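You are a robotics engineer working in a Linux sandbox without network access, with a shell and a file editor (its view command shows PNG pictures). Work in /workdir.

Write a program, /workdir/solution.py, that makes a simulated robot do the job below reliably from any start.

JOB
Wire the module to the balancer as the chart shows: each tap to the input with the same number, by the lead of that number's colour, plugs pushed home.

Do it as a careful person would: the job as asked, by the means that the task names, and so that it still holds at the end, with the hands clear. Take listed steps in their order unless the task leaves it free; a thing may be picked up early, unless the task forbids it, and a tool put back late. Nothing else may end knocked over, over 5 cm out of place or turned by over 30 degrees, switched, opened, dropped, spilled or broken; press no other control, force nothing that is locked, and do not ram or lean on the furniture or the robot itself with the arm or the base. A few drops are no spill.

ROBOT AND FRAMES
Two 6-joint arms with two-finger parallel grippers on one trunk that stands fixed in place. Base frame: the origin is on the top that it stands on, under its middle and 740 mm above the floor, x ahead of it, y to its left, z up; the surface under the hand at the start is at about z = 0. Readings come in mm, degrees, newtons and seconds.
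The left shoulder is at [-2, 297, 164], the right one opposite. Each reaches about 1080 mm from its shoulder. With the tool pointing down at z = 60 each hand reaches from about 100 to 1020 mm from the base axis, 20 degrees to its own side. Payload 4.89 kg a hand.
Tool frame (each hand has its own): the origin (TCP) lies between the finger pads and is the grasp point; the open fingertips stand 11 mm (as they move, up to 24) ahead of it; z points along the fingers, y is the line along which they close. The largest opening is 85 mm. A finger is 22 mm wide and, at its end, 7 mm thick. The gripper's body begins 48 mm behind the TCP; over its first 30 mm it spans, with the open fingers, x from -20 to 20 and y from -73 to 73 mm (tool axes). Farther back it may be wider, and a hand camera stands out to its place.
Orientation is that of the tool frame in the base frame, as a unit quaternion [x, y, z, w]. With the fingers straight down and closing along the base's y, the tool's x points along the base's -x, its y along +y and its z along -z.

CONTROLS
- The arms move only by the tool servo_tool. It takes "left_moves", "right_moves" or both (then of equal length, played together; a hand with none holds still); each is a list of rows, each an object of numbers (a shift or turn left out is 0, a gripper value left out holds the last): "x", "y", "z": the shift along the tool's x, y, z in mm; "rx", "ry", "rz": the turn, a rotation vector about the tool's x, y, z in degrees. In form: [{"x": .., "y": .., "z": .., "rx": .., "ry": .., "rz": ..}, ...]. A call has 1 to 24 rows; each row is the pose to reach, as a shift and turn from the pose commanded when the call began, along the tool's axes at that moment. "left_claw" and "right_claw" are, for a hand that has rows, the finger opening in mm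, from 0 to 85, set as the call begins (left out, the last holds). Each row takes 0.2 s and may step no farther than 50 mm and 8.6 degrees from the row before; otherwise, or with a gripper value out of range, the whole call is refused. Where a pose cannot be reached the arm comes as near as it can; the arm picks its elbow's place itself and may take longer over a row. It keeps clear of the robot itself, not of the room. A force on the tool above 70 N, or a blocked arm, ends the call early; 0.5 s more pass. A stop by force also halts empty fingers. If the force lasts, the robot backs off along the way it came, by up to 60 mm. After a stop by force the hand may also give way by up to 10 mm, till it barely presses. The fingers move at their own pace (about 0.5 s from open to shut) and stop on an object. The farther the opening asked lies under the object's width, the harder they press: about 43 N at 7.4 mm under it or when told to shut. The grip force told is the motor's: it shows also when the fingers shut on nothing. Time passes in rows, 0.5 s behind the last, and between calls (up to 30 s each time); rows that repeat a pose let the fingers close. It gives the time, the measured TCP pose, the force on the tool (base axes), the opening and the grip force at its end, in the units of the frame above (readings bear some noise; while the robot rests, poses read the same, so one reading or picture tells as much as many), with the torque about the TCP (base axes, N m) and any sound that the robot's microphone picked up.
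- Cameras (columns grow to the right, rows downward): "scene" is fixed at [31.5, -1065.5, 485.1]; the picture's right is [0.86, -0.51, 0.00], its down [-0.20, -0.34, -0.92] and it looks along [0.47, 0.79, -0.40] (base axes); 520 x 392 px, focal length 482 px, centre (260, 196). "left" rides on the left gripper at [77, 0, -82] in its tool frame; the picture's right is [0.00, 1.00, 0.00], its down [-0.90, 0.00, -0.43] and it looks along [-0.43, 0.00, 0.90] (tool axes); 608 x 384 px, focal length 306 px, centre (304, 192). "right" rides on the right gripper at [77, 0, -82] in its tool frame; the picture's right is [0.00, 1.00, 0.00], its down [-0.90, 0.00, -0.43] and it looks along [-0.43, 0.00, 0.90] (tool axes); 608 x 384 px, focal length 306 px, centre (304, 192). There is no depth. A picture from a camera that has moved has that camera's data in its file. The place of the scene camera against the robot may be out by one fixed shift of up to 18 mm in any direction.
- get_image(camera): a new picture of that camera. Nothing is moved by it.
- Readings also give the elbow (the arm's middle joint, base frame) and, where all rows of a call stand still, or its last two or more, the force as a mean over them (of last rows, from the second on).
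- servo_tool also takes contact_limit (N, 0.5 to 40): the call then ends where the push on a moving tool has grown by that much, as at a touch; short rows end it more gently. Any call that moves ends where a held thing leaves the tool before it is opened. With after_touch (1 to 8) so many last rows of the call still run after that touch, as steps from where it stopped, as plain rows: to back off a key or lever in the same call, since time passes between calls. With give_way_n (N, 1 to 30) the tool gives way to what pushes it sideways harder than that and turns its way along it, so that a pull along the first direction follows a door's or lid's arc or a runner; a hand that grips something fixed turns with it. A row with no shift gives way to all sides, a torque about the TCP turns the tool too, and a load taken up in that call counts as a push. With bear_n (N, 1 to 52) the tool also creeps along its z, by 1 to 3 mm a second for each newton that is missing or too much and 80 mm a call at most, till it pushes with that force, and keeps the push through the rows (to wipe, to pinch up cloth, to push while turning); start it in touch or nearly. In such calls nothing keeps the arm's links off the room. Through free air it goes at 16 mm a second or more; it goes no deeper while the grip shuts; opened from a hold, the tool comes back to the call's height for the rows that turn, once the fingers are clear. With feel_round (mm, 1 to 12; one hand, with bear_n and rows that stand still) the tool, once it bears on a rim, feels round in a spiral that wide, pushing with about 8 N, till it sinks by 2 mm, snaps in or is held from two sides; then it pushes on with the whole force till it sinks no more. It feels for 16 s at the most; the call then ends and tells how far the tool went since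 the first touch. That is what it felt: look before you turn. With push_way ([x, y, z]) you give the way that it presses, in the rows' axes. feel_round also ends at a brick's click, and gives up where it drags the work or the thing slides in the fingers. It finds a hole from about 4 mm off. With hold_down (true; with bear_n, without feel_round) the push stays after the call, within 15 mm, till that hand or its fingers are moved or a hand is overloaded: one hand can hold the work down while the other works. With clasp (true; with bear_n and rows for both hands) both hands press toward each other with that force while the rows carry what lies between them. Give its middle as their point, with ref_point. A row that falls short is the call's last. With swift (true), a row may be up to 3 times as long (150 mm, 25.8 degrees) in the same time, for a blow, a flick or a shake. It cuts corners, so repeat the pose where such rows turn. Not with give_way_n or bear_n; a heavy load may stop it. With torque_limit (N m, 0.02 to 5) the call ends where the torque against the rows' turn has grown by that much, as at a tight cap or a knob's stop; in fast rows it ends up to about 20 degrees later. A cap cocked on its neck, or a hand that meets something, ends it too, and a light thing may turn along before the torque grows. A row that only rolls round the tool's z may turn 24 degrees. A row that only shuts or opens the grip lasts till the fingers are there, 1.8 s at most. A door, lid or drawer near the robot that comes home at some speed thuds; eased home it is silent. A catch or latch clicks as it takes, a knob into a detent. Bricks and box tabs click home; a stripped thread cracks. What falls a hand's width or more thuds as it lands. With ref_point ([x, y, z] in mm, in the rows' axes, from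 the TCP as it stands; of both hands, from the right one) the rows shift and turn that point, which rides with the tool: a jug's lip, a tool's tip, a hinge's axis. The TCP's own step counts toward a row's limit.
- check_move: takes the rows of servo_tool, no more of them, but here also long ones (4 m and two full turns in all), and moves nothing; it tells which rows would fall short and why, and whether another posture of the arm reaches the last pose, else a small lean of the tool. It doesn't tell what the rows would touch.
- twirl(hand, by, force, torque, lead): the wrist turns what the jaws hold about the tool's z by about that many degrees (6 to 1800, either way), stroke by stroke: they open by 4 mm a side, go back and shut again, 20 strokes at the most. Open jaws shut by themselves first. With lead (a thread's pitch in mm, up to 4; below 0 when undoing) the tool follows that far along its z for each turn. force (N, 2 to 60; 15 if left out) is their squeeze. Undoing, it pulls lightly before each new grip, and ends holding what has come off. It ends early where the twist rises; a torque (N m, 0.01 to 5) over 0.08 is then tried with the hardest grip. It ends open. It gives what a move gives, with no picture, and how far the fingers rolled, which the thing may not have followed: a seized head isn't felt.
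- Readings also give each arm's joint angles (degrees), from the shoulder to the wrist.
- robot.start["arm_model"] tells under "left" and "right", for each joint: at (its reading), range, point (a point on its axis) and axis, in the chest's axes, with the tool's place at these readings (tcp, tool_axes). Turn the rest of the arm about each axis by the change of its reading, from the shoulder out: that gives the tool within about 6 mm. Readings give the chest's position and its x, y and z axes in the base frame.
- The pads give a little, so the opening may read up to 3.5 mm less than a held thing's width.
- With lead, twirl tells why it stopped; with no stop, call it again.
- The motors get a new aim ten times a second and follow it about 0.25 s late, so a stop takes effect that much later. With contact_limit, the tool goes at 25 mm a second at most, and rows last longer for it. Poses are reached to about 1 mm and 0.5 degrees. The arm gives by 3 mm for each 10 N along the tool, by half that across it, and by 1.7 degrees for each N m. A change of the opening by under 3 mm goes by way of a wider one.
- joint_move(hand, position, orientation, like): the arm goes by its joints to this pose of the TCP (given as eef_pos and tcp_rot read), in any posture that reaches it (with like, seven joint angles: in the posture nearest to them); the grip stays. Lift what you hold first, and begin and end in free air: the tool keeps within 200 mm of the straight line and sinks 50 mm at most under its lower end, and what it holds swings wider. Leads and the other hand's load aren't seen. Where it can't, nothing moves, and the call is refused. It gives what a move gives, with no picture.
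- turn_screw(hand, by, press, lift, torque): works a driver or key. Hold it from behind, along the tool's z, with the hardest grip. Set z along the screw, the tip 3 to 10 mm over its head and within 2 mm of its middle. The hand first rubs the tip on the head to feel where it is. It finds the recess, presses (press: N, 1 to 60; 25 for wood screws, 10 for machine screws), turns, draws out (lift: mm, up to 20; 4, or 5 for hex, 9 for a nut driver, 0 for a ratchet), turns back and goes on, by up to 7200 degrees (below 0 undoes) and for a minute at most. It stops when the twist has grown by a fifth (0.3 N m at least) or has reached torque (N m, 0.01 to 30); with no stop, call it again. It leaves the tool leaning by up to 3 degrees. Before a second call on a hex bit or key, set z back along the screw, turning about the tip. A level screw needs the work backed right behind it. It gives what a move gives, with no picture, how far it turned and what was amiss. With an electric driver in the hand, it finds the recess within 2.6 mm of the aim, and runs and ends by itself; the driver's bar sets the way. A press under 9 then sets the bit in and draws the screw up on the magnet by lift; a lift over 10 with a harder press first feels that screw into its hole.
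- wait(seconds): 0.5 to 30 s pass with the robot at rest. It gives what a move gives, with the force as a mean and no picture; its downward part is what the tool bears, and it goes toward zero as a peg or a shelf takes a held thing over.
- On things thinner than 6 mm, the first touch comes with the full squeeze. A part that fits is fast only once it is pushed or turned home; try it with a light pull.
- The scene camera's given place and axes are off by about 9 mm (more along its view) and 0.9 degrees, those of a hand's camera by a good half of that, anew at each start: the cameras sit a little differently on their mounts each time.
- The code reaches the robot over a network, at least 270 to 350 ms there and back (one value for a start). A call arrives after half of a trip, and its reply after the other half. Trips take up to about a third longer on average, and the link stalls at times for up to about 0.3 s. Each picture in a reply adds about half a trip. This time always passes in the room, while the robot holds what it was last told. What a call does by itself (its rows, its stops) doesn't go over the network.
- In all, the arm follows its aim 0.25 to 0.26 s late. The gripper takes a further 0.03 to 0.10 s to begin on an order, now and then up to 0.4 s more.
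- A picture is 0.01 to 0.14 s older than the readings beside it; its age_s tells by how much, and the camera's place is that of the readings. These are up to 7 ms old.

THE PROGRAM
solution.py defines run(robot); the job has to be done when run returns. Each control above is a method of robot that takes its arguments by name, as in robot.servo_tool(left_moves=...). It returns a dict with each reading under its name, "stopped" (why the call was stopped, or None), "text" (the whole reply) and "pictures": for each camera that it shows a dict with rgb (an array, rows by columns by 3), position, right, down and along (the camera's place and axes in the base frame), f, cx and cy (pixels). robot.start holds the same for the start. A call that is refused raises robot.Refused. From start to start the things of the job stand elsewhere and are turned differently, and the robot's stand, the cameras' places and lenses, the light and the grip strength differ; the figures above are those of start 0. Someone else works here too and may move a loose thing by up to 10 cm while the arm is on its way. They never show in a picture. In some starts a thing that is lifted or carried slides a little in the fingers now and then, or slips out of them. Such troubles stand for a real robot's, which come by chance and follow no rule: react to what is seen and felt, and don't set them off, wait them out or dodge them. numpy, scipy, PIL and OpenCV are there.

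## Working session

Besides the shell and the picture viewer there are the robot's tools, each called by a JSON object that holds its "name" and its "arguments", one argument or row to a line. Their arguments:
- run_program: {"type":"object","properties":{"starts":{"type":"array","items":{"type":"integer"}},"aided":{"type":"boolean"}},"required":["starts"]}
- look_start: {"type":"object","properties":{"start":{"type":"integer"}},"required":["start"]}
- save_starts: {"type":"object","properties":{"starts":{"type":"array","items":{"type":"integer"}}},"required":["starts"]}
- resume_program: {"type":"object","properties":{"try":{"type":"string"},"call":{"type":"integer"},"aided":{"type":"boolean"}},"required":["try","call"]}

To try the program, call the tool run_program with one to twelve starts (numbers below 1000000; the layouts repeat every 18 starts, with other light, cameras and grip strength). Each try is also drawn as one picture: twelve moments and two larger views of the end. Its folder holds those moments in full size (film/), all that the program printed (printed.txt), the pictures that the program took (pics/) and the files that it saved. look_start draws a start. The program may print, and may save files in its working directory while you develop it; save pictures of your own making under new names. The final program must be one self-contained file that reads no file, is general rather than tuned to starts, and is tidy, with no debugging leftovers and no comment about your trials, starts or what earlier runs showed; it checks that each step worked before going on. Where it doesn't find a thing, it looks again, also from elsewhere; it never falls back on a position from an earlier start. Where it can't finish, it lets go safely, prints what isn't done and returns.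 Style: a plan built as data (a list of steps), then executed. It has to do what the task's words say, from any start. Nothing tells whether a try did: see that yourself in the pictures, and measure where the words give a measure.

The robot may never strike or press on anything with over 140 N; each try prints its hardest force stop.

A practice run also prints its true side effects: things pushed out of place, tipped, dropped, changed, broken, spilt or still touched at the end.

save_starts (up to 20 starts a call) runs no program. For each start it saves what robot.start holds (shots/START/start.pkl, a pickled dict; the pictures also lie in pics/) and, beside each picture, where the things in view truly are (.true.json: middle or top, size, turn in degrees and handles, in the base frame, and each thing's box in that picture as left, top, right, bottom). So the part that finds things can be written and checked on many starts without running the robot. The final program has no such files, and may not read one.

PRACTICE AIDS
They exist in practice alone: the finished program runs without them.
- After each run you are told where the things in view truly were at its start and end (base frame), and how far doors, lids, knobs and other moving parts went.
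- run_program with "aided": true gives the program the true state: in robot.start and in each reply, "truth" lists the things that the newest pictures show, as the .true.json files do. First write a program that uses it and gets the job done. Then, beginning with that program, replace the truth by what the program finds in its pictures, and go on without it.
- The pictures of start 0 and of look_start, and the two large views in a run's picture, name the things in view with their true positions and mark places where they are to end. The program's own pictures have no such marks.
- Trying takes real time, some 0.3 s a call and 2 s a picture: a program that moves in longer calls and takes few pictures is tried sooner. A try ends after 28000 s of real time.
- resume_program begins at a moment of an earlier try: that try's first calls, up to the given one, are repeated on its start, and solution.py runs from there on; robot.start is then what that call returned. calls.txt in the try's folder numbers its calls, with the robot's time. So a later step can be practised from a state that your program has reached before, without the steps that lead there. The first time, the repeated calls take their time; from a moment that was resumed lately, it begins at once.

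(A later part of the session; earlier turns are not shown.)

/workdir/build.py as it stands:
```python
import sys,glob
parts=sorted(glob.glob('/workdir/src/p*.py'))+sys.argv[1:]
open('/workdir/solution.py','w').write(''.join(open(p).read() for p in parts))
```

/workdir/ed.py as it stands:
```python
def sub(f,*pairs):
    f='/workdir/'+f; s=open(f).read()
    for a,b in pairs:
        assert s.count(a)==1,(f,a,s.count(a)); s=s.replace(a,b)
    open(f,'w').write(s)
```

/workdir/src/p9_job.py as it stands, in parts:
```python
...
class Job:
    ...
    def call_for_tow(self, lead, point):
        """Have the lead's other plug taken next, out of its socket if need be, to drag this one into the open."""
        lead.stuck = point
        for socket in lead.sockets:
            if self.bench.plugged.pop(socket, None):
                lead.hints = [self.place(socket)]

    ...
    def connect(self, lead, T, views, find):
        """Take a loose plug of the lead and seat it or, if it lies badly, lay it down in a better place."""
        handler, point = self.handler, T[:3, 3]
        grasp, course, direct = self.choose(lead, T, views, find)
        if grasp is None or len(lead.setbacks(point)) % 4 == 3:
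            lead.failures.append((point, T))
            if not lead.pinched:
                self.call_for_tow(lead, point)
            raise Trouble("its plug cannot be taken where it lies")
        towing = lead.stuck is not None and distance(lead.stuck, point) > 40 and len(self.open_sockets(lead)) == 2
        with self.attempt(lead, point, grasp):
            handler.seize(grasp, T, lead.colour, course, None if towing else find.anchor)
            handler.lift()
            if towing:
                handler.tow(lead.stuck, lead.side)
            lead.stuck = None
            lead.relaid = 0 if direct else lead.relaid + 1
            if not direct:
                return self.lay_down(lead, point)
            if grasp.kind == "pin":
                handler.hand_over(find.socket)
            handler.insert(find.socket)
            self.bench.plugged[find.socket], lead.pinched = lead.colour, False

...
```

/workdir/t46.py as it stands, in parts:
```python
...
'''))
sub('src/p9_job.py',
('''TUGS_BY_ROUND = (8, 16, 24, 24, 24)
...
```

```bash
cd /workdir; cat src/p8*.py
```

```text
# ---------------------------------------------------------------- handling

PUSH_LIMIT, HOVER, RELEASE, WELCOME = 22.0, 66.0, 20.5, 30.0
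HOME_WITHIN, INSERT_TRIES = 1.0, 5
SEAT_YAWS = (55, 40, 20, 0, -20, -40, -55, 75, 90, 105, 125, 145, 165, 180, -165, -145, -125)
PULL_LENGTH, HARDEST_PULL = 50.0, 40.0
Seat = namedtuple("Seat", "cost yaw winding")
Tug = namedtuple("Tug", "way twist swung")


def mountings(T, kind, strip, tug):
    """Ways to swing a plug whose lead is pinched in the strip round the end of its boot, till it is in line with the tug.

    It may roll between the fingers.  Gives costs and paths, as if it did not roll; the cheapest first."""
    root, boot, hinge, ways = carry(T, BOOT_END), T[:3, 0], np.eye(3)[1 if kind == "sides" else 2], []
    goal = carry(strip.T, np.clip(carry(inverse(strip.T), root), [-14, -80, 6], [14, 80, 99]))
    axis, angle = np.cross(boot, -tug.way), max(np.degrees(np.arccos(-boot @ tug.way)) - 10, 0)
    for twist, rolled in itertools.product(range(-90, 91, 45), (0, 0.25, 0.5, 0.75, 1, 1.25)):
        roll = -rolled * angle * (unit(axis) @ T[:3, :3] @ hinge)
        shares = [(k / 7 * (1 + 0.12 * rolled), 0) for k in range(1, 8)] + [(1, k / 4) for k in range(1, 5)]
        stops = [pose(goal, turn(axis, part * angle) @ turn(boot, share * twist)) @ pose(-root) @ T
                 @ pose(axes=turn(hinge, part * roll)) for part, share in shares]
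        path = [T for A, B in itertools.pairwise([T] + stops) for T in straight(A, B, 3)]
        ways.append((0.03 * abs(abs(twist) - tug.twist) + 0.06 * abs(roll), np.array(path)))
    return sorted(ways, key=lambda way: way[0])


class Hold:
    """A plug in a hand.  It keeps count of how far the plug's turns wind its lead round it, for a lead
    that is wound by over half a turn gets under the plug and keeps it from going home."""

    def __init__(self, hand, kind, tool, T, course):
        self.hand, self.kind, self.tool, self.course = hand, kind, tool, course
        self.grip = inverse(tool) @ T
        if kind in PINCHED:
            middle, pin = PINCHED[kind].mean(axis=0), self.grip[:3, 2]
            boot = np.cross([0, np.sign(self.grip[1, 1]), 0], pin) if kind == "top" else self.grip[:3, 0]
            squared = frame(pin * [1, 0, 1], boot)
            self.grip = pose(carry(self.grip, middle) * [1, 0, 1] - squared @ middle, squared)

    def hang(self):
        """How much lead there is between the fingers and the plug."""
        return distance(self.grip[:3, 3], UP * TIP) if self.kind == "lead" else 0.0

    def winding(self, tools):
        """The winding in degrees with the hand at these poses; at 0 the boot points to the lead's far end."""
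        (far_end, start, bend), first, plugs = self.course, self.tool @ self.grip, tools @ self.grip
        swing = wrist_yaw(self.hand, tools) - wrist_yaw(self.hand, self.tool)
        turned = swing + wrapped(heading(plugs) - heading(first) - swing)
        circled = wrapped(bearing(far_end - plugs[..., :3, 3]) - bearing(far_end - first[:3, 3]))
        return bend + wrapped(heading(first) - start) + turned - circled

    def passed(self, tool, taking):
        """The other hand's hold once it has taken the plug over; the poses are of this hand and of that."""
        T = tool @ self.grip
        course = Course(self.course.far_end, heading(T), self.winding(tool)[0])
        return Hold(OTHER[self.hand], "top", taking, T, course)

    def best_seat(self, seats, shunned=()):
        """Of these yaws and tool poses, the one with the lead little wound and the boot turned away from empty sockets."""
        yaws, windings = seats[0], self.winding(seats[1])
        costs = np.minimum(np.abs(yaws - SEAT_YAWS[0]), 90) / 18 + 2 * (yaws < -10) + np.maximum(np.abs(windings) - 100, 0) / 12
        costs += sum(12 * (np.abs(windings - winding) < 65) for winding in shunned)
        return min(map(Seat, costs, yaws, windings))

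    def passing_cost(self, tool, grip, seats):
        """What it costs to seat the plug if the other hand takes it over with this grip."""
        return self.passed(tool, tool @ self.grip @ grip).best_seat(seats).cost + 2.0 * (grip[0, 0] > 0)

    def offers(self, headings, slopes):
        """Axes of the plug that show its back to the other hand."""
        upright = frame(UP, self.grip[2, :3]).T
        return [frame(turn(UP, 90 * SIDE[self.hand] + by) @ turn([0, 1, 0], slope) @ [1, 0, 0], -UP) @ upright
                for by in headings for slope in slopes]

    def fitting(self, takers, spare):
        """Those of the other hand's grips that leave this much room between the two hands."""
        giving, T = posture(self.hand, self.tool, 22), self.tool @ self.grip
        return [(grip, seats) for grip, seats in takers
                if hands_gap(giving, posture(OTHER[self.hand], T @ grip, WELCOME))[0] > spare]


class Handler:
    """Takes, passes, carries and seats one plug at a time."""

    def __init__(self, rig, bench):
        self.rig, self.bench = rig, bench
        self.hold = self.colour = None

    # -------- taking and letting go

    def plug(self):
        return self.rig.at[self.hold.hand] @ self.hold.grip

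    def shut(self, hand, kind):
        """Close the fingers; on a plug's back lightly first, to feel for a lead in between.  True if the width is right."""
        rig, (low, high) = self.rig, WIDTHS[kind]
        if kind == "top" and (rig.claw(hand, high) > high + 1.2 or rig.squeeze[hand] > 10):
            return False
        return low < rig.claw(hand, SHUT_TO.get(kind, 0)) < high

    def holds(self):
        low, high = WIDTHS[self.hold.kind]
        return max(low - 0.5, 0.5) < self.rig.opening[self.hold.hand] < high + 1

    def check_hold(self):
        if not self.holds():
            raise Trouble(f"the plug slipped in the {self.hold.hand} hand")

    def nudge(self, by, step=STEP_MM, **options):
        hand = self.hold.hand
        return self.rig.line(hand, shifted(self.rig.aim[hand], by), step, **options)

    def approach(self, hand, goal, slack):
        """Move in along the fingers, gently.  False if something was in the way."""
        rig = self.rig
        if rig.settle(hand, backed(goal, 16), 0.8, 7):
            for _ in range(2):
                short = (goal[:3, 3] - rig.at[hand][:3, 3]) @ goal[:3, 2]
                if short < 0.6 or not rig.line(hand, backed(rig.aim[hand], -short), 3.5, contact_limit=6):
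                    break
        return distance(rig.at[hand][:3, 3], goal[:3, 3]) < slack

    def withdraw(self, hand, opening, by=55):
        self.rig.claw(hand, opening)
        self.rig.line(hand, backed(self.rig.aim[hand], by), 25)

    def seize(self, grasp, T, colour, course, anchor):
        """Close the fingers on the plug; anchor is where the other end of its lead is held fast, if it is."""
        rig, hand = self.rig, grasp.hand
        rig.park(OTHER[hand], [grasp.T, backed(grasp.T, 48)])
        rig.travel(hand, backed(grasp.T, 48), grasp.opening)
        slack = {"pin": 3.5, "top": max(carry(inverse(T) @ grasp.T, UP * TIP)[2] + BODY[2] - 12, 4)}.get(grasp.kind, 6)
        if not any(self.approach(hand, shifted(grasp.T, by * T[:3, 2]), slack) for by in (0, 2.5)[:1 + (grasp.kind == "pin")]):
            self.withdraw(hand, grasp.opening)
            raise Trouble("the fingers met something on the way in")
        tool = rig.at[hand]
        if not self.shut(hand, grasp.kind):
            width = rig.opening[hand]
            self.withdraw(hand, max(grasp.opening, width + 5))
            raise Trouble(f"the fingers shut to {width} mm")
        self.hold, self.colour = Hold(hand, grasp.kind, tool, T, course), colour
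        hang = self.hold.hang()
        rig.loads[hand] = Load(np.clip(hang, 25, 60), anchor, LEASH - 0.5 * hang)

    def lift(self):
        pin = self.plug()[:3, 2]
        risen = self.nudge(32 * (-pin if pin[2] < -0.9 and self.hold.kind == "top" else UP), 8, contact_limit=PUSH_LIMIT)
        self.check_hold()
        if not risen and self.rig.stopped:
            raise Trouble("the plug does not come up")

    def carry_to(self, goal):
        self.rig.travel(self.hold.hand, goal)
        self.check_hold()

    def measure(self, views):
        """Find anew how the plug sits in the fingers."""
        hold = self.hold
        grip, quality = fit_held(views, self.colour, self.rig.at[hold.hand], hold.grip, hold.kind)
        if quality < 0.2 and hold.kind == "pin":
            raise Trouble("the plug is not seen in the hand")
        moved = distance(carry(grip, UP * PIN_TIP), carry(hold.grip, UP * PIN_TIP))
        if quality > (0.38 if moved > 9 and hold.kind == "top" else 0.1):
            hold.grip = grip

    def let_go(self, opening):
        hold, self.hold = self.hold, None
        del self.rig.loads[hold.hand]
        self.withdraw(hold.hand, max(opening, OPENINGS.get(hold.kind, 0)))

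    def put_down(self, place, toward):
        """Lay the held plug on the mat at this place, with its lead running toward that point if the arm allows."""
        rig, hold = self.rig, self.hold
        hand, grip, hang, axes = hold.hand, hold.grip, hold.hang(), rig.aim[hold.hand][:3, :3]
        if hold.kind == "top":
            axes = turn(np.cross(UP, self.plug()[:3, 0]) @ axes[:, 1] * axes[:, 1], 35) @ axes
        elif hold.kind in FACES:
            axes = turn(np.cross(axes[:, 2], -UP), np.degrees(np.arccos(-axes[2, 2]))) @ axes
        opening = OPENINGS.get(hold.kind, 25)
        points = np.vstack([finger_points(opening)] + [carry(grip, OUTLINE)] * (hold.kind != "lead"))
        height = 3 + 5 * (hold.kind == "lead") - (points @ axes[2]).min()
        options = []
        for yaw in range(-150, 181, 30):
            turned = turn(UP, yaw) @ axes
            run = unit(turned @ (UP * TIP - grip[:3, 3] if hang else grip[:3, 0]) * [1, 1, 0])
            tool = pose((place - turned @ grip[:3, 3]) * [1, 1, 0] + UP * height, turned)
            above = shifted(tool, UP * max(70, hang + 20) - run * max(hang - 45, 0))
            if rig.gap(hand, [tool, above], opening, 2).min() > 0:
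                cost = 0.003 * abs(yaw) + 0.008 * abs(hold.winding(tool)[0]) - run @ unit((toward - place) * [1, 1, 0])
                options.append((cost, tool, above))
        for _, tool, above in sorted(options, key=lambda option: option[0]):
            with contextlib.suppress(NoWay):
                rig.park(OTHER[hand], [tool, above])
                self.carry_to(above)
                rig.line(hand, tool, 5, contact_limit=6)
                return self.let_go(25)
        raise NoWay("there is no way to lay the plug down")

    def give_up(self):
        """Lower whatever is held till it rests on something, and let it go."""
        rig, hand = self.rig, self.hold.hand
        if rig.opening[hand] > 0.5:
            other = rig.standing(OTHER[hand])
            way = [shifted(rig.aim[hand], UP * -by) for by in range(0, 300, 5)]
            way = list(itertools.takewhile(lambda T: rig.gap(hand, T, 25, 6, other)[0] > 0, way))
            if way:
                rig.play({hand: way}, contact_limit=5)
        self.let_go(25)

    # -------- plugs that are stuck

    def tow(self, stuck, side):
        """Walk the held plug outward, so that the lead drags its other plug from where it is stuck into the open."""
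        x, y = self.bench.rows["balancer"][:2]
        places = np.mgrid[-100:451:50, 250:701:50, 110:111].reshape(3, -1).T * [1, side, 1] + [x, y, 0]
        dragged = places + unit(stuck - places) * np.minimum(np.linalg.norm(stuck - places, axis=1), LEASH)[:, None]
        order = np.argsort(np.linalg.norm(dragged - [x + 95, y + side * 280, 0], axis=1))
        for place, yaw in itertools.product(places[order[:40]], (0, -45, 45)):
            with contextlib.suppress(NoWay):
                return self.carry_to(pose(place, turn(UP, yaw) @ self.rig.aim[self.hold.hand][:3, :3]))

    def mounting(self, hand, kind, grip, ways):
        """Of these ways to swing a plug, the first that the hand can follow with this grip: its cost and the hand's poses."""
        def clear(poses):
            gaps = [self.rig.gap(hand, moved, OPENINGS[kind], -1) for moved in (poses, poses @ pose([0, 0, -50]))]
            return (np.minimum(*gaps) > 0) & (poses[:, 2, 2] < -0.4)

        ends = np.array([poses[-1] for _, poses in ways]) @ inverse(grip)
        for k in np.flatnonzero(clear(ends) & clear(pose(UP * PULL_LENGTH) @ ends))[:8]:
            path = ways[k][1] @ inverse(grip)
            if clear(path[2::2]).all():
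                return ways[k][0], list(path)
        return 30.0, []

    def comes_up(self, way, limit):
        """Whether the held plug can be lifted with less than this force; if not it is put back."""
        rig, hand = self.rig, self.hold.hand
        start = rig.aim[hand]
        risen = self.nudge(way * PULL_LENGTH, 2.2, contact_limit=limit) and np.linalg.norm(rig.force[hand]) < 7
        if self.holds() and not risen:
            rig.line(hand, start, 10)
        return risen and self.holds()

    def work_free(self, strip, tug):
        """Draw the held plug's lead out of the strip that pinches it."""
        rig, hold = self.rig, self.hold
        if tug.swung:
            ways = mountings(rig.aim[hold.hand] @ hold.grip, hold.kind, strip, tug)
            path = self.mounting(hold.hand, hold.kind, hold.grip, ways)[1]
            rig.play({hold.hand: [rig.aim[hold.hand]] + path}, contact_limit=30)
        return self.holds() and self.comes_up(tug.way, HARDEST_PULL)

    # -------- passing from hand to hand

    def seats(self, hand, grip, socket):
        """The yaws at which this hand can seat a plug that it holds like this, and its poses there; or None."""
        yaws = np.array([yaw for yaw in SEAT_YAWS if self.bench.boot_has_room(socket, yaw)])
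        tools = np.array([self.bench.seated(socket, yaw) for yaw in yaws]) @ inverse(grip)
        clear = np.all([self.rig.gap(hand, pose(UP * by) @ tools, RELEASE, 1) > 0 for by in (0, HOVER)], axis=0)
        return (yaws[clear], tools[clear]) if clear.any() else None

    def takers(self, hand, socket):
        """The grips from behind (tool in the plug's frame) with which this hand can seat the plug, with their seats."""
        ways = [(grip, self.seats(hand, inverse(grip), socket)) for grip in top_grips()]
        return [(grip, seats) for grip, seats in ways if seats is not None]

    def prospect(self, hold, socket, takers):
        """What it would cost to seat a plug from this hold; None if it would have to be laid down first."""
        if hold.kind == "top":
            seats = self.seats(hold.hand, hold.grip, socket)
            return seats and hold.best_seat(seats).cost
        takers = hold.fitting(takers, 2) if hold.kind == "pin" else []
        if not takers:
            return None
        place = (hold.tool[:3, 3] + self.bench.seated(socket)[:3, 3]) / 2 * [1, 1, 0] + UP * 185
        tools = np.array([pose(place, axes) for axes in hold.offers((-30, 30), (45,))]) @ inverse(hold.grip)
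        return min([hold.passing_cost(tool, *taker) for tool in tools[solve_arm(hold.hand, tools)[1] > 0]
                    for taker in takers], default=5.0)

    def meetings(self, socket):
        """Poses of the plug in the air at which the other hand can take it over, and its grips; the best first."""
        rig, hold = self.rig, self.hold
        giver, taker, anchor = hold.hand, OTHER[hold.hand], rig.loads[hold.hand].anchor
        target, here = self.bench.seated(socket)[:3, 3], self.plug()[:3, 3]
        places = np.mgrid[20:171:75, -300:301:60, 140:231:45].reshape(3, -1).T + self.bench.rows["balancer"] * [1, 1, 0]
        cost = np.linalg.norm(places - here, axis=1) + np.linalg.norm(places - target, axis=1) + 0.6 * places[:, 2]
        cost += 2 * np.maximum((places[:, 1] - target[1]) * np.sign(target[1] - here[1]), 0)
        usable = np.min([space.gap(places) for space in rig.loose], axis=0) > 55
        if anchor is not None:
            usable &= np.linalg.norm(places - anchor, axis=1) < LEASH - 45
        found, takers = [], hold.fitting(self.takers(taker, socket), 0)
        offers, wrist = hold.offers(range(-60, 61, 20), (35, 45, 55)), rig.standing(giver).joints[0, 5]
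        for k in [k for k in np.argsort(cost) if usable[k] and takers]:
            poses = np.array([pose(places[k], axes) for axes in offers])
            tools = poses @ inverse(hold.grip)
            giving, leaving = posture(giver, tools, 22), rig.gap(giver, tools @ pose([0, 0, -70]), 22)
            gaps = np.minimum(rig.gap(giver, tools, 22, 15), leaving)
            costs = cost[k] + 0.2 * np.abs(giving.joints[:, 5] - wrist) + 100 * np.abs(poses[:, 2, 2] + 0.707)
            for grip, seats in takers:
                room = np.min([gaps] + [rig.gap(taker, poses @ backed(grip, by), WELCOME, 15, giving) for by in (0, 75)], axis=0)
                options = [(costs[n] - 8 * min(room[n], 12) + 40 * hold.passing_cost(tools[n], grip, seats), poses[n], grip)
                           for n in np.flatnonzero(room > 0)]
                found += sorted(options, key=lambda option: option[0])[:1]
            if len(found) >= 12:
                break
        return [option[1:] for option in sorted(found, key=lambda option: option[0])]

    def hand_over(self, socket):
        """Pass the plug, held by its pin, to the other hand, which takes it from behind."""
        tried = []
        for _ in range(6):
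            for meeting, grip in self.meetings(socket):
                if all(distance(meeting[:3, 3], place) > 1 for place in tried):
                    tried.append(meeting[:3, 3])
                    with contextlib.suppress(NoWay):
                        self.carry_to(meeting @ inverse(self.hold.grip))
                        return self.receive(socket, grip)
                    break
        raise Trouble("the plug could not be handed over")

    def receive(self, socket, grip):
        rig, bench, hold = self.rig, self.bench, self.hold
        giver, taker = hold.hand, OTHER[hold.hand]
        views, takers, giving = [bench.look(giver)], self.takers(taker, socket), rig.standing(giver)
        for _ in range(3):
            standby = backed(self.plug() @ grip, 70)
            rig.travel(taker, standby, WELCOME)
            views.append(bench.look(taker))
            self.measure(views)
            T = self.plug()
            grips = [(hold.passing_cost(rig.at[giver], way, seats) + 0.03 * angle_between(T @ way, standby), way)
                     for way, seats in takers
                     if rig.gap(taker, [T @ backed(way, by) for by in (0, 35, 70)], WELCOME, 5, giving).min() > -3]
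            if not grips:
                raise NoWay("the other hand cannot reach the plug")
            grip = min(grips, key=lambda option: option[0])[1]
            if angle_between(T @ grip, standby) < 20:
                break
        else:
            rig.travel(taker, backed(T @ grip, 70), WELCOME)
        rig.line(taker, backed(T @ grip, 40), 20)
        for shallower in (0, 9):
            reached = self.approach(taker, backed(T @ grip, shallower), 5)
            taken = hold.passed(rig.at[giver], rig.at[taker])
            if reached and self.shut(taker, "top"):
                break
            rig.claw(taker, WELCOME)
        else:
            self.withdraw(taker, WELCOME, 70)
            self.check_hold()
            raise NoWay("the other hand did not get hold of the plug")
        self.hold, rig.loads[taker] = taken, rig.loads.pop(giver)
        self.withdraw(giver, 22, 70)
        self.check_hold()

    # -------- seating

    def height(self, home):
        return self.plug()[2, 3] - home[2, 3]

    def over(self, home, height):
        """The tool pose that holds the plug at this height above its home."""
        return shifted(home @ inverse(self.hold.grip), UP * height)

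    def inspect(self, socket):
        """Measure the grip, with the hand's own camera and from the side.  Gives the row of sockets as seen, or None."""
        bench, hand, T = self.bench, self.hold.hand, self.plug()
        views = [bench.look(hand)]
        with contextlib.suppress(Trouble):
            views.append(bench.near_look(OTHER[hand], carry(T, [0, 0, 25]),
                                         lambda ways: 80 * np.minimum(np.abs(ways @ T[:3, 1]), 0.78), 200.0))
        rows = [bench.row_seen(view, socket.box) for view in views]
        row = next((row for row in rows if row is not None), None)
        for view, own in zip(views, rows):
            if own is not None:
                view.move(bench.seated(socket, 0, row)[:3, 3] - bench.seated(socket, 0, own)[:3, 3])
        self.measure(views)
        if socket.box == "module":
            bench.follow_module(views)
        return row

    def gauge(self, socket, home):
        """Come in low over the box's edge, so that the lead trails behind, and touch the box with the pin to learn
        just how far that stands out.  False if the plug is held up."""
        rig, hold, front = self.rig, self.hold, self.bench.seated(socket)[:3, 0]
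        crowded = Socket(socket.box, socket.number + (1 if socket.number < 4 else -1)) in self.bench.plugged
        stops = [rig.aim[hold.hand], shifted(self.over(home, PIN_LENGTH + 9 + 14 * crowded), 42 * front),
                 shifted(self.over(home, PIN_LENGTH + 5), 10 * front)]
        if rig.gap(hold.hand, stops[1], RELEASE, 1)[0] < 0:
            del stops[1]
        if rig.gap(hold.hand, stops[1:] + [self.over(home, 0)], RELEASE, -9, rig.standing(OTHER[hold.hand])).min() < 0:
            rig.park(OTHER[hold.hand], stops[1:] + [self.over(home, 0)])
        if not rig.play({hold.hand: [T for A, B in itertools.pairwise(stops) for T in straight(A, B)]}, contact_limit=CARRY_LIMIT):
            return False
        self.nudge(UP * -11, 1.5, contact_limit=5)
        error = self.height(home) - PIN_LENGTH
        if rig.stopped and -3 < error < 4:
            hold.grip = inverse(rig.at[hold.hand]) @ shifted(self.plug(), UP * -error)
        self.nudge(UP * 4)
        return True

    def push_in(self, home):
        """Lower the pin into the socket and push; if it binds, let the plug right itself and push again."""
        rig, hand = self.rig, self.hold.hand
        if not rig.settle(hand, self.over(home, PIN_LENGTH + 3), 0.55, CARRY_LIMIT):
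            return
        self.nudge(UP * -10.5, 2, contact_limit=6)
        if self.height(home) > PIN_LENGTH - 4:
            self.nudge(UP * 2)
            rig.play({hand: [rig.aim[hand]] * 2}, bear_n=16, feel_round=4, push_way=list(-rig.aim[hand][2, :3]))
        if self.height(home) < PIN_LENGTH - 4:
            self.nudge(UP * -(self.height(home) + 10), 3, contact_limit=PUSH_LIMIT)
        if 4.6 < self.height(home) < 9:
            rig.claw(hand, 17.5)
            if not self.shut(hand, "top"):
                self.let_go(RELEASE)
                raise Trouble("a lead has got between the fingers")
            self.nudge(UP * -(self.height(home) + 10), 3, contact_limit=PUSH_LIMIT)
        self.check_hold()

    def insert(self, socket):
        """Carry the plug, held from behind, to its socket and push it home.  If a lead gets under it, it is
        drawn out and tried at another yaw; in the end it is left standing in the socket as far as it goes."""
        rig, bench, hold, shunned = self.rig, self.bench, self.hold, []
        for tries_left in range(INSERT_TRIES)[::-1]:
            seats = self.seats(hold.hand, hold.grip, socket)
            if seats is None:
                raise Trouble(f"the {hold.hand} hand cannot reach the socket")
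            seat = hold.best_seat(seats, shunned)
            home = bench.seated(socket, seat.yaw)
            rig.park(OTHER[hold.hand], [self.over(home, 0), self.over(home, 80)])
            hovers = [shifted(self.over(home, HOVER), ahead * bench.seated(socket)[:3, 0]) for ahead in (40, 0)]
            self.carry_to(hovers[int(rig.gap(hold.hand, hovers[0], RELEASE)[0] < 0)])
            expected, home = home, bench.seated(socket, seat.yaw, self.inspect(socket))
            if distance(home[:3, 3], expected[:3, 3]) > 20:
                continue
            if self.gauge(socket, home):
                self.push_in(home)
            if HOME_WITHIN < self.height(home) < 5:
                shunned.append(seat.winding)
            if self.height(home) < (HOME_WITHIN if tries_left else 9):
                return self.let_go(RELEASE)
            self.nudge(UP * (HOVER - self.height(home)), 6)
            self.check_hold()
        raise Trouble("the plug does not go in")

    def press(self, socket):
        """Push on the back of the plug in this socket with shut fingers.  Gives its height above its home.

        If it seems to stand high, its edges are tried too, for a lead may lie across its back."""
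        rig, home = self.rig, self.bench.seated(socket)
        for hand, side in itertools.product(hands_for(home[:3, 3]), (-1, 1)):
            tool = reaching(carry(home, -UP * BODY[2]), -UP, side * home[:3, 0], 0)
            if rig.gap(hand, [tool, backed(tool, 40)], 0, 1).min() > 0:
                rig.park(OTHER[hand], [tool, backed(tool, 40)])
                rig.travel(hand, backed(tool, 40), 0)
                heights = []
                for x, y in ((0, 0), (13, 0), (-13, 0), (0, 8.5), (0, -8.5)):
                    rig.settle(hand, tool @ pose([x, y, -18]), 1.2, PUSH_LIMIT)
                    rig.line(hand, tool @ pose([x, y, 11]), 3, contact_limit=PUSH_LIMIT)
                    heights.append(rig.at[hand][2, 3] - tool[2, 3])
                    done = heights[0] < HOME_WITHIN or abs(heights[-1]) < HOME_WITHIN or y < 0
                    rig.line(hand, tool @ pose([x, y, -50 if done else -18]), 25)
                    if done:
                        return min(heights, key=abs)
        raise Trouble("no hand can press the plug")
```

```bash
cd /workdir; python3 - <<'E'
from ed import sub
sub('src/p9_job.py', ("""            if not lead.pinched:
                self.call_for_tow(lead, point)""","""            if grasp is None or not lead.pinched:
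                self.call_for_tow(lead, point)"""))
E
cat hooks.py; python3 build.py; timeout 300 python3 fake.py -v 12 2>&1 | tail -40
```

```text
import pickle, time, sys, re
LIMIT = 3200
np.set_printoptions(precision=1, suppress=True, linewidth=200)
LOG = open('log.txt', 'w', buffering=1); STATE = dict(t=0, truth=[], n=0, calls=0, tag='')
def log(*a): print(f"{STATE['t']:.0f}#{STATE['calls']}", *[round(float(x), 2) if isinstance(x, (float, np.floating)) else x for x in a], file=LOG)
def pack(v, tag):
    d = {k: x for k, x in v.__dict__.items() if k not in ('shares', 'known_depth', 'faces', 'rgb')}; d['png'] = cv2.imencode('.png', v.rgb)[1]; d['tag'] = tag; return d
class Spy:
    def __init__(s, robot): s.robot, s.start, s.Refused = robot, robot.start, robot.Refused
    def __getattr__(s, name):
        def call(**k):
            r = getattr(s.robot, name)(**k); STATE['calls'] += 1; STATE['t'] = r.get('t', STATE['t']); STATE['snaps'] = STATE.get('snaps', 0) + sum(l.count('snap') for l in r['text'].split('\n') if l.startswith('heard'))
            if r.get('truth'): STATE['truth'] = r['truth']
            if STATE['t'] > LIMIT: raise TimeoutError
            extra = [l[:230] for l in r['text'].split('\n') if l and not l.startswith(('t:', 'left_', 'right_', 'chest', 'stops so', 'hardest', 'left joints', 'right joints'))]
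            if 'out of reach' in r['text']:
                with open('reach.pkl', 'ab') as f: pickle.dump(dict(t=STATE['t'], text=extra, at={h: pose(r[h + '_eef_pos'], Rotation.from_quat(r[h + '_tcp_rot']).as_matrix()) for h in HANDS}, w={h: r[h + '_grip_width'] for h in HANDS}), f)
            if name != 'get_image' and extra:
                h = 'left' if 'left_moves' in k else 'right'
                log('   .', h[0], np.array(r[h + '_eef_pos']), 'F', r[h + '_wrist_force'], 'w', r[h + '_grip_width'], *[e.replace('the force on the tool changed by as much as was asked', 'LIMIT').split('; the commanded')[0] for e in extra])
            return r
        return call
def true_near(T, colour):
    c = carry(T, [0, 0, 9]); tr = STATE['truth']; tr = tr if isinstance(tr, list) else tr.get('things', [])
    P = [np.array(x['centre']) for x in tr if x['name'].startswith(colour + ' plug')]
    P = [p - c for p in P if distance(p, c) < 25]
    return ('true-est', P[0]) if P else ()
_look = Bench.look
def look(self, hand, T=None):
    v = _look(self, hand, T); v.n = STATE['n']; STATE['n'] += 1
    with open(f'view{v.n:03d}.pkl', 'wb') as f: pickle.dump(dict(pack(v, STATE['tag']), rows=dict(self.rows), t=STATE['t']), f)
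    return v
Bench.look = look
_fit_held = fit_held
def fit_held(views, colour, tool, grip, kind):
    g, q = _fit_held(views, colour, tool, grip, kind)
    log('  held', colour, kind, [v.n for v in views], 'q', q, 'tip moved', carry(g, [0, 0, 34]) - carry(grip, [0, 0, 34]), 'deg', angle_between(g, grip), *true_near(tool @ g, colour))
    with open('fits.pkl', 'ab') as f: pickle.dump(dict(what='held', views=[v.n for v in views], colour=colour, tool=tool, grip=grip, kind=kind, T=tool @ g, q=q), f)
    return g, q
_fit_plug = fit_plug
def fit_plug(views, colour, point, things, strips, holes):
    fit = _fit_plug(views, colour, point, things, strips, holes)
    log('  fit', colour, [v.n for v in views], fit.T[:3, 3], 'q', fit.quality, 'lead', fit.lead, 'pin z', fit.T[2, 2], 'boot z', fit.T[2, 0], 'root', min(s.gap(carry(fit.T, LEAD_ROOT)) for s in strips), *true_near(fit.T, colour))
    with open('fits.pkl', 'ab') as f: pickle.dump(dict(what='fit', views=[v.n for v in views], colour=colour, point=point, T=fit.T, q=fit.quality), f)
    return fit
_furnish = Bench.furnish
def furnish(self):
    _furnish(self); pickle.dump(dict(rows=self.rows, chart=self.chart, mounts=self.rig.mount, mat=self.rig.mat), open('bench.pkl', 'wb'))
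Bench.furnish = furnish
def traced(cls, name, show=lambda *a: ()):
    f = getattr(cls, name)
    def g(self, *a):
        STATE['tag'] = name; log(name, *show(self, *a))
        try: return f(self, *a)
        except Trouble as t: log('  TROUBLE in', name, ':', t); raise
    setattr(cls, name, g)
traced(Job, 'locate', lambda s, l: ('=====', l.colour, [k.box for k in s.open_sockets(l)], 'stuck', l.stuck, 'pinched', l.pinched)); traced(Job, 'connect'); traced(Job, 'free')
traced(Job, 'study', lambda s, l, p: (p,))
traced(Handler, 'seize', lambda s, g, T, c, co, a, st=None: (g.kind, g.hand, 'merit', g.merit, 'open', g.opening, 'slant', np.degrees(np.arccos(-g.T[2, 2])), 'wound', int(co.bend), int(wrapped(heading(T) - co.start)), 'anchor', a))
traced(Handler, 'lift'); traced(Handler, 'work_free', lambda s, k, w: (carry(inverse(k.T), carry(s.plug(), BOOT_END)), w.way, w.twist, w.swung, s.rig.opening[s.hold.hand], 'F', s.rig.force[s.hold.hand]))
traced(Handler, 'receive', lambda s, k, g: (s.plug()[:3, 3],)); traced(Handler, 'tow', lambda s, p, side: (p,)); traced(Bench, 'find_module_again')
_shut = Handler.shut
def shut(self, hand, kind): r = _shut(self, hand, kind); r or log('  shut', hand, kind, self.rig.opening[hand], 'view', self.bench.look(hand).n); return r
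_claw = Rig.claw
def claw(self, hand, to):
    r = _claw(self, hand, to)
    if to == 14: log('  light', r, self.squeeze[hand])
    return r
Rig.claw = claw
Handler.shut = shut
_follow = Bench.keep_to_rings
def follow_module(self, views):
    old = self.rows['module'].copy(); r = _follow(self, views); d = (self.rows['module'] - old) * [1, 1, 57.3]
    if not r or np.abs(d).max() > 1: log('  module', r, d)
    return r
Bench.keep_to_rings = follow_module
_label = Bench.label_seen
def label_seen(self, view):
    r = _label(self, view); log('  label', view.n, None if r is None else (r - self.rows['module']) * [1, 1, 57.3]); return r
Bench.label_seen = label_seen
_travel = Rig.travel
def travel(self, hand, goal, claw=None):
    try: return _travel(self, hand, goal, claw)
    except NoWay:
        if hand in self.loads or self.loads:
            log('  noway', hand, goal[:3, 3], 'from', self.aim[hand][:3, 3])
            with open('noway.pkl', 'ab') as f: pickle.dump(dict(t=STATE['t'], hand=hand, goal=goal, claw=claw, aim=dict(self.aim), opening=dict(self.opening), loads={h: tuple(l) for h, l in self.loads.items()}), f)
        raise
Rig.travel = travel
traced(Handler, 'hand_over'); traced(Handler, 'insert', lambda s, k: (k,)); traced(Handler, 'put_down', lambda s, p, o: (p,)); traced(Handler, 'give_up')
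_press = Handler.press
def press(self, k): r = _press(self, k); log('press', k, r, 'HIGH' if r > HOME_WITHIN else 'MISSING' if r < -3.5 else ''); return r
Handler.press = press
_push = Handler.push_in
def push_in(self, home): n = STATE['snaps']; _push(self, home); log('  pushed', self.height(home), 'snap', STATE['snaps'] - n, 'F', self.rig.force[self.hold.hand][2], 'boot', int(heading(home)), 'winding', int(self.hold.winding(self.rig.at[self.hold.hand])[0]), 'view', self.bench.look(self.hold.hand).n if self.height(home) > HOME_WITHIN else '')
_gauge = Handler.gauge
def gauge(self, k, home): g = self.hold.grip; r = _gauge(self, k, home); log('  gauge', r, (self.hold.grip - g)[2, 3]); return r
Handler.gauge = gauge
_up = Handler.comes_up
def comes_up(self, w, f): r = _up(self, w, f); log('  comes up', r, 'w', self.rig.opening[self.hold.hand]); return r
Handler.comes_up = comes_up
Handler.push_in = push_in
_run = run
def run(robot):
    try: _run(Spy(robot))
    except TimeoutError: print('dev time limit')
    finally: import resource; log('cpu', time.process_time(), 'MB', resource.getrusage(0).ru_maxrss // 1000)
def print(*a, file=None, _print=print, **k):
    if file is None:
        log('PRINT', *a)
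        if not a[0].startswith('wire lead'): _print(*a)
    else: _print(*a, file=file, **k)
1142 push_in -55 -17
1164 connect ==== white
1164 seize pin left 2.0 [ 440. -115.    7.] [275.  70.  71.]
1179 hand_over
1202 insert Socket(box='module', number=7)
1232 push_in -116 69
1258 connect ==== blue
1258 seize pin right 2.9 [ 436. -244.    6.] None
1267 hand_over
1291 insert Socket(box='balancer', number=6)
1329 push_in -55 59
1358 connect ==== blue
1358 seize pin left 2.3 [ 188. -148.    7.] [275. 101.  71.]
1368 hand_over
1398 insert Socket(box='module', number=6)
1428 push_in -116 69
1454 connect ==== green
1454 seize pin right -3.4 [448. -22.  15.] None
1463 hand_over
1489 insert Socket(box='module', number=5)
1518 push_in -116 50
1542 connect ==== green
1542 seize lead left -5.6 [205.  55.   7.] [458. 114. 116.]
1559 put_down [335. -57.   3.]
1600 connect ==== green
1600 seize pin right 2.8 [335. -57.   7.] [458. 114. 116.]
1610 hand_over
1631 insert Socket(box='balancer', number=5)
1656 push_in -55 -48
1679 connect ==== yellow
1679 seize top left 3.9 [480. -81.  41.] None
1695 insert Socket(box='balancer', number=4)
1734 push_in -55 55
1758 connect ==== yellow
1758 seize pin left 2.5 [193. -80.   7.] [275. 163.  71.]
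1771 hand_over
1797 insert Socket(box='module', number=4)
1831 push_in -116 70
All eight leads are wired.
seed 12: ok 16 t 1964 pics 189 cpu 42 {'top': 4, 'pin': 13, 'lead': 4, 'body': 1} {} {'travel': 10, 'park': 6, 'study': 11, 'choose': 9, 'inspect': 4, 'insert': 9, 'connect': 28, 'meetings': 6, 'hand_over': 7}
```

```bash
cd /workdir; python3 build.py hooks.py; echo 034 > cur; cp -r src src_v11
```

```text
(no output)
```

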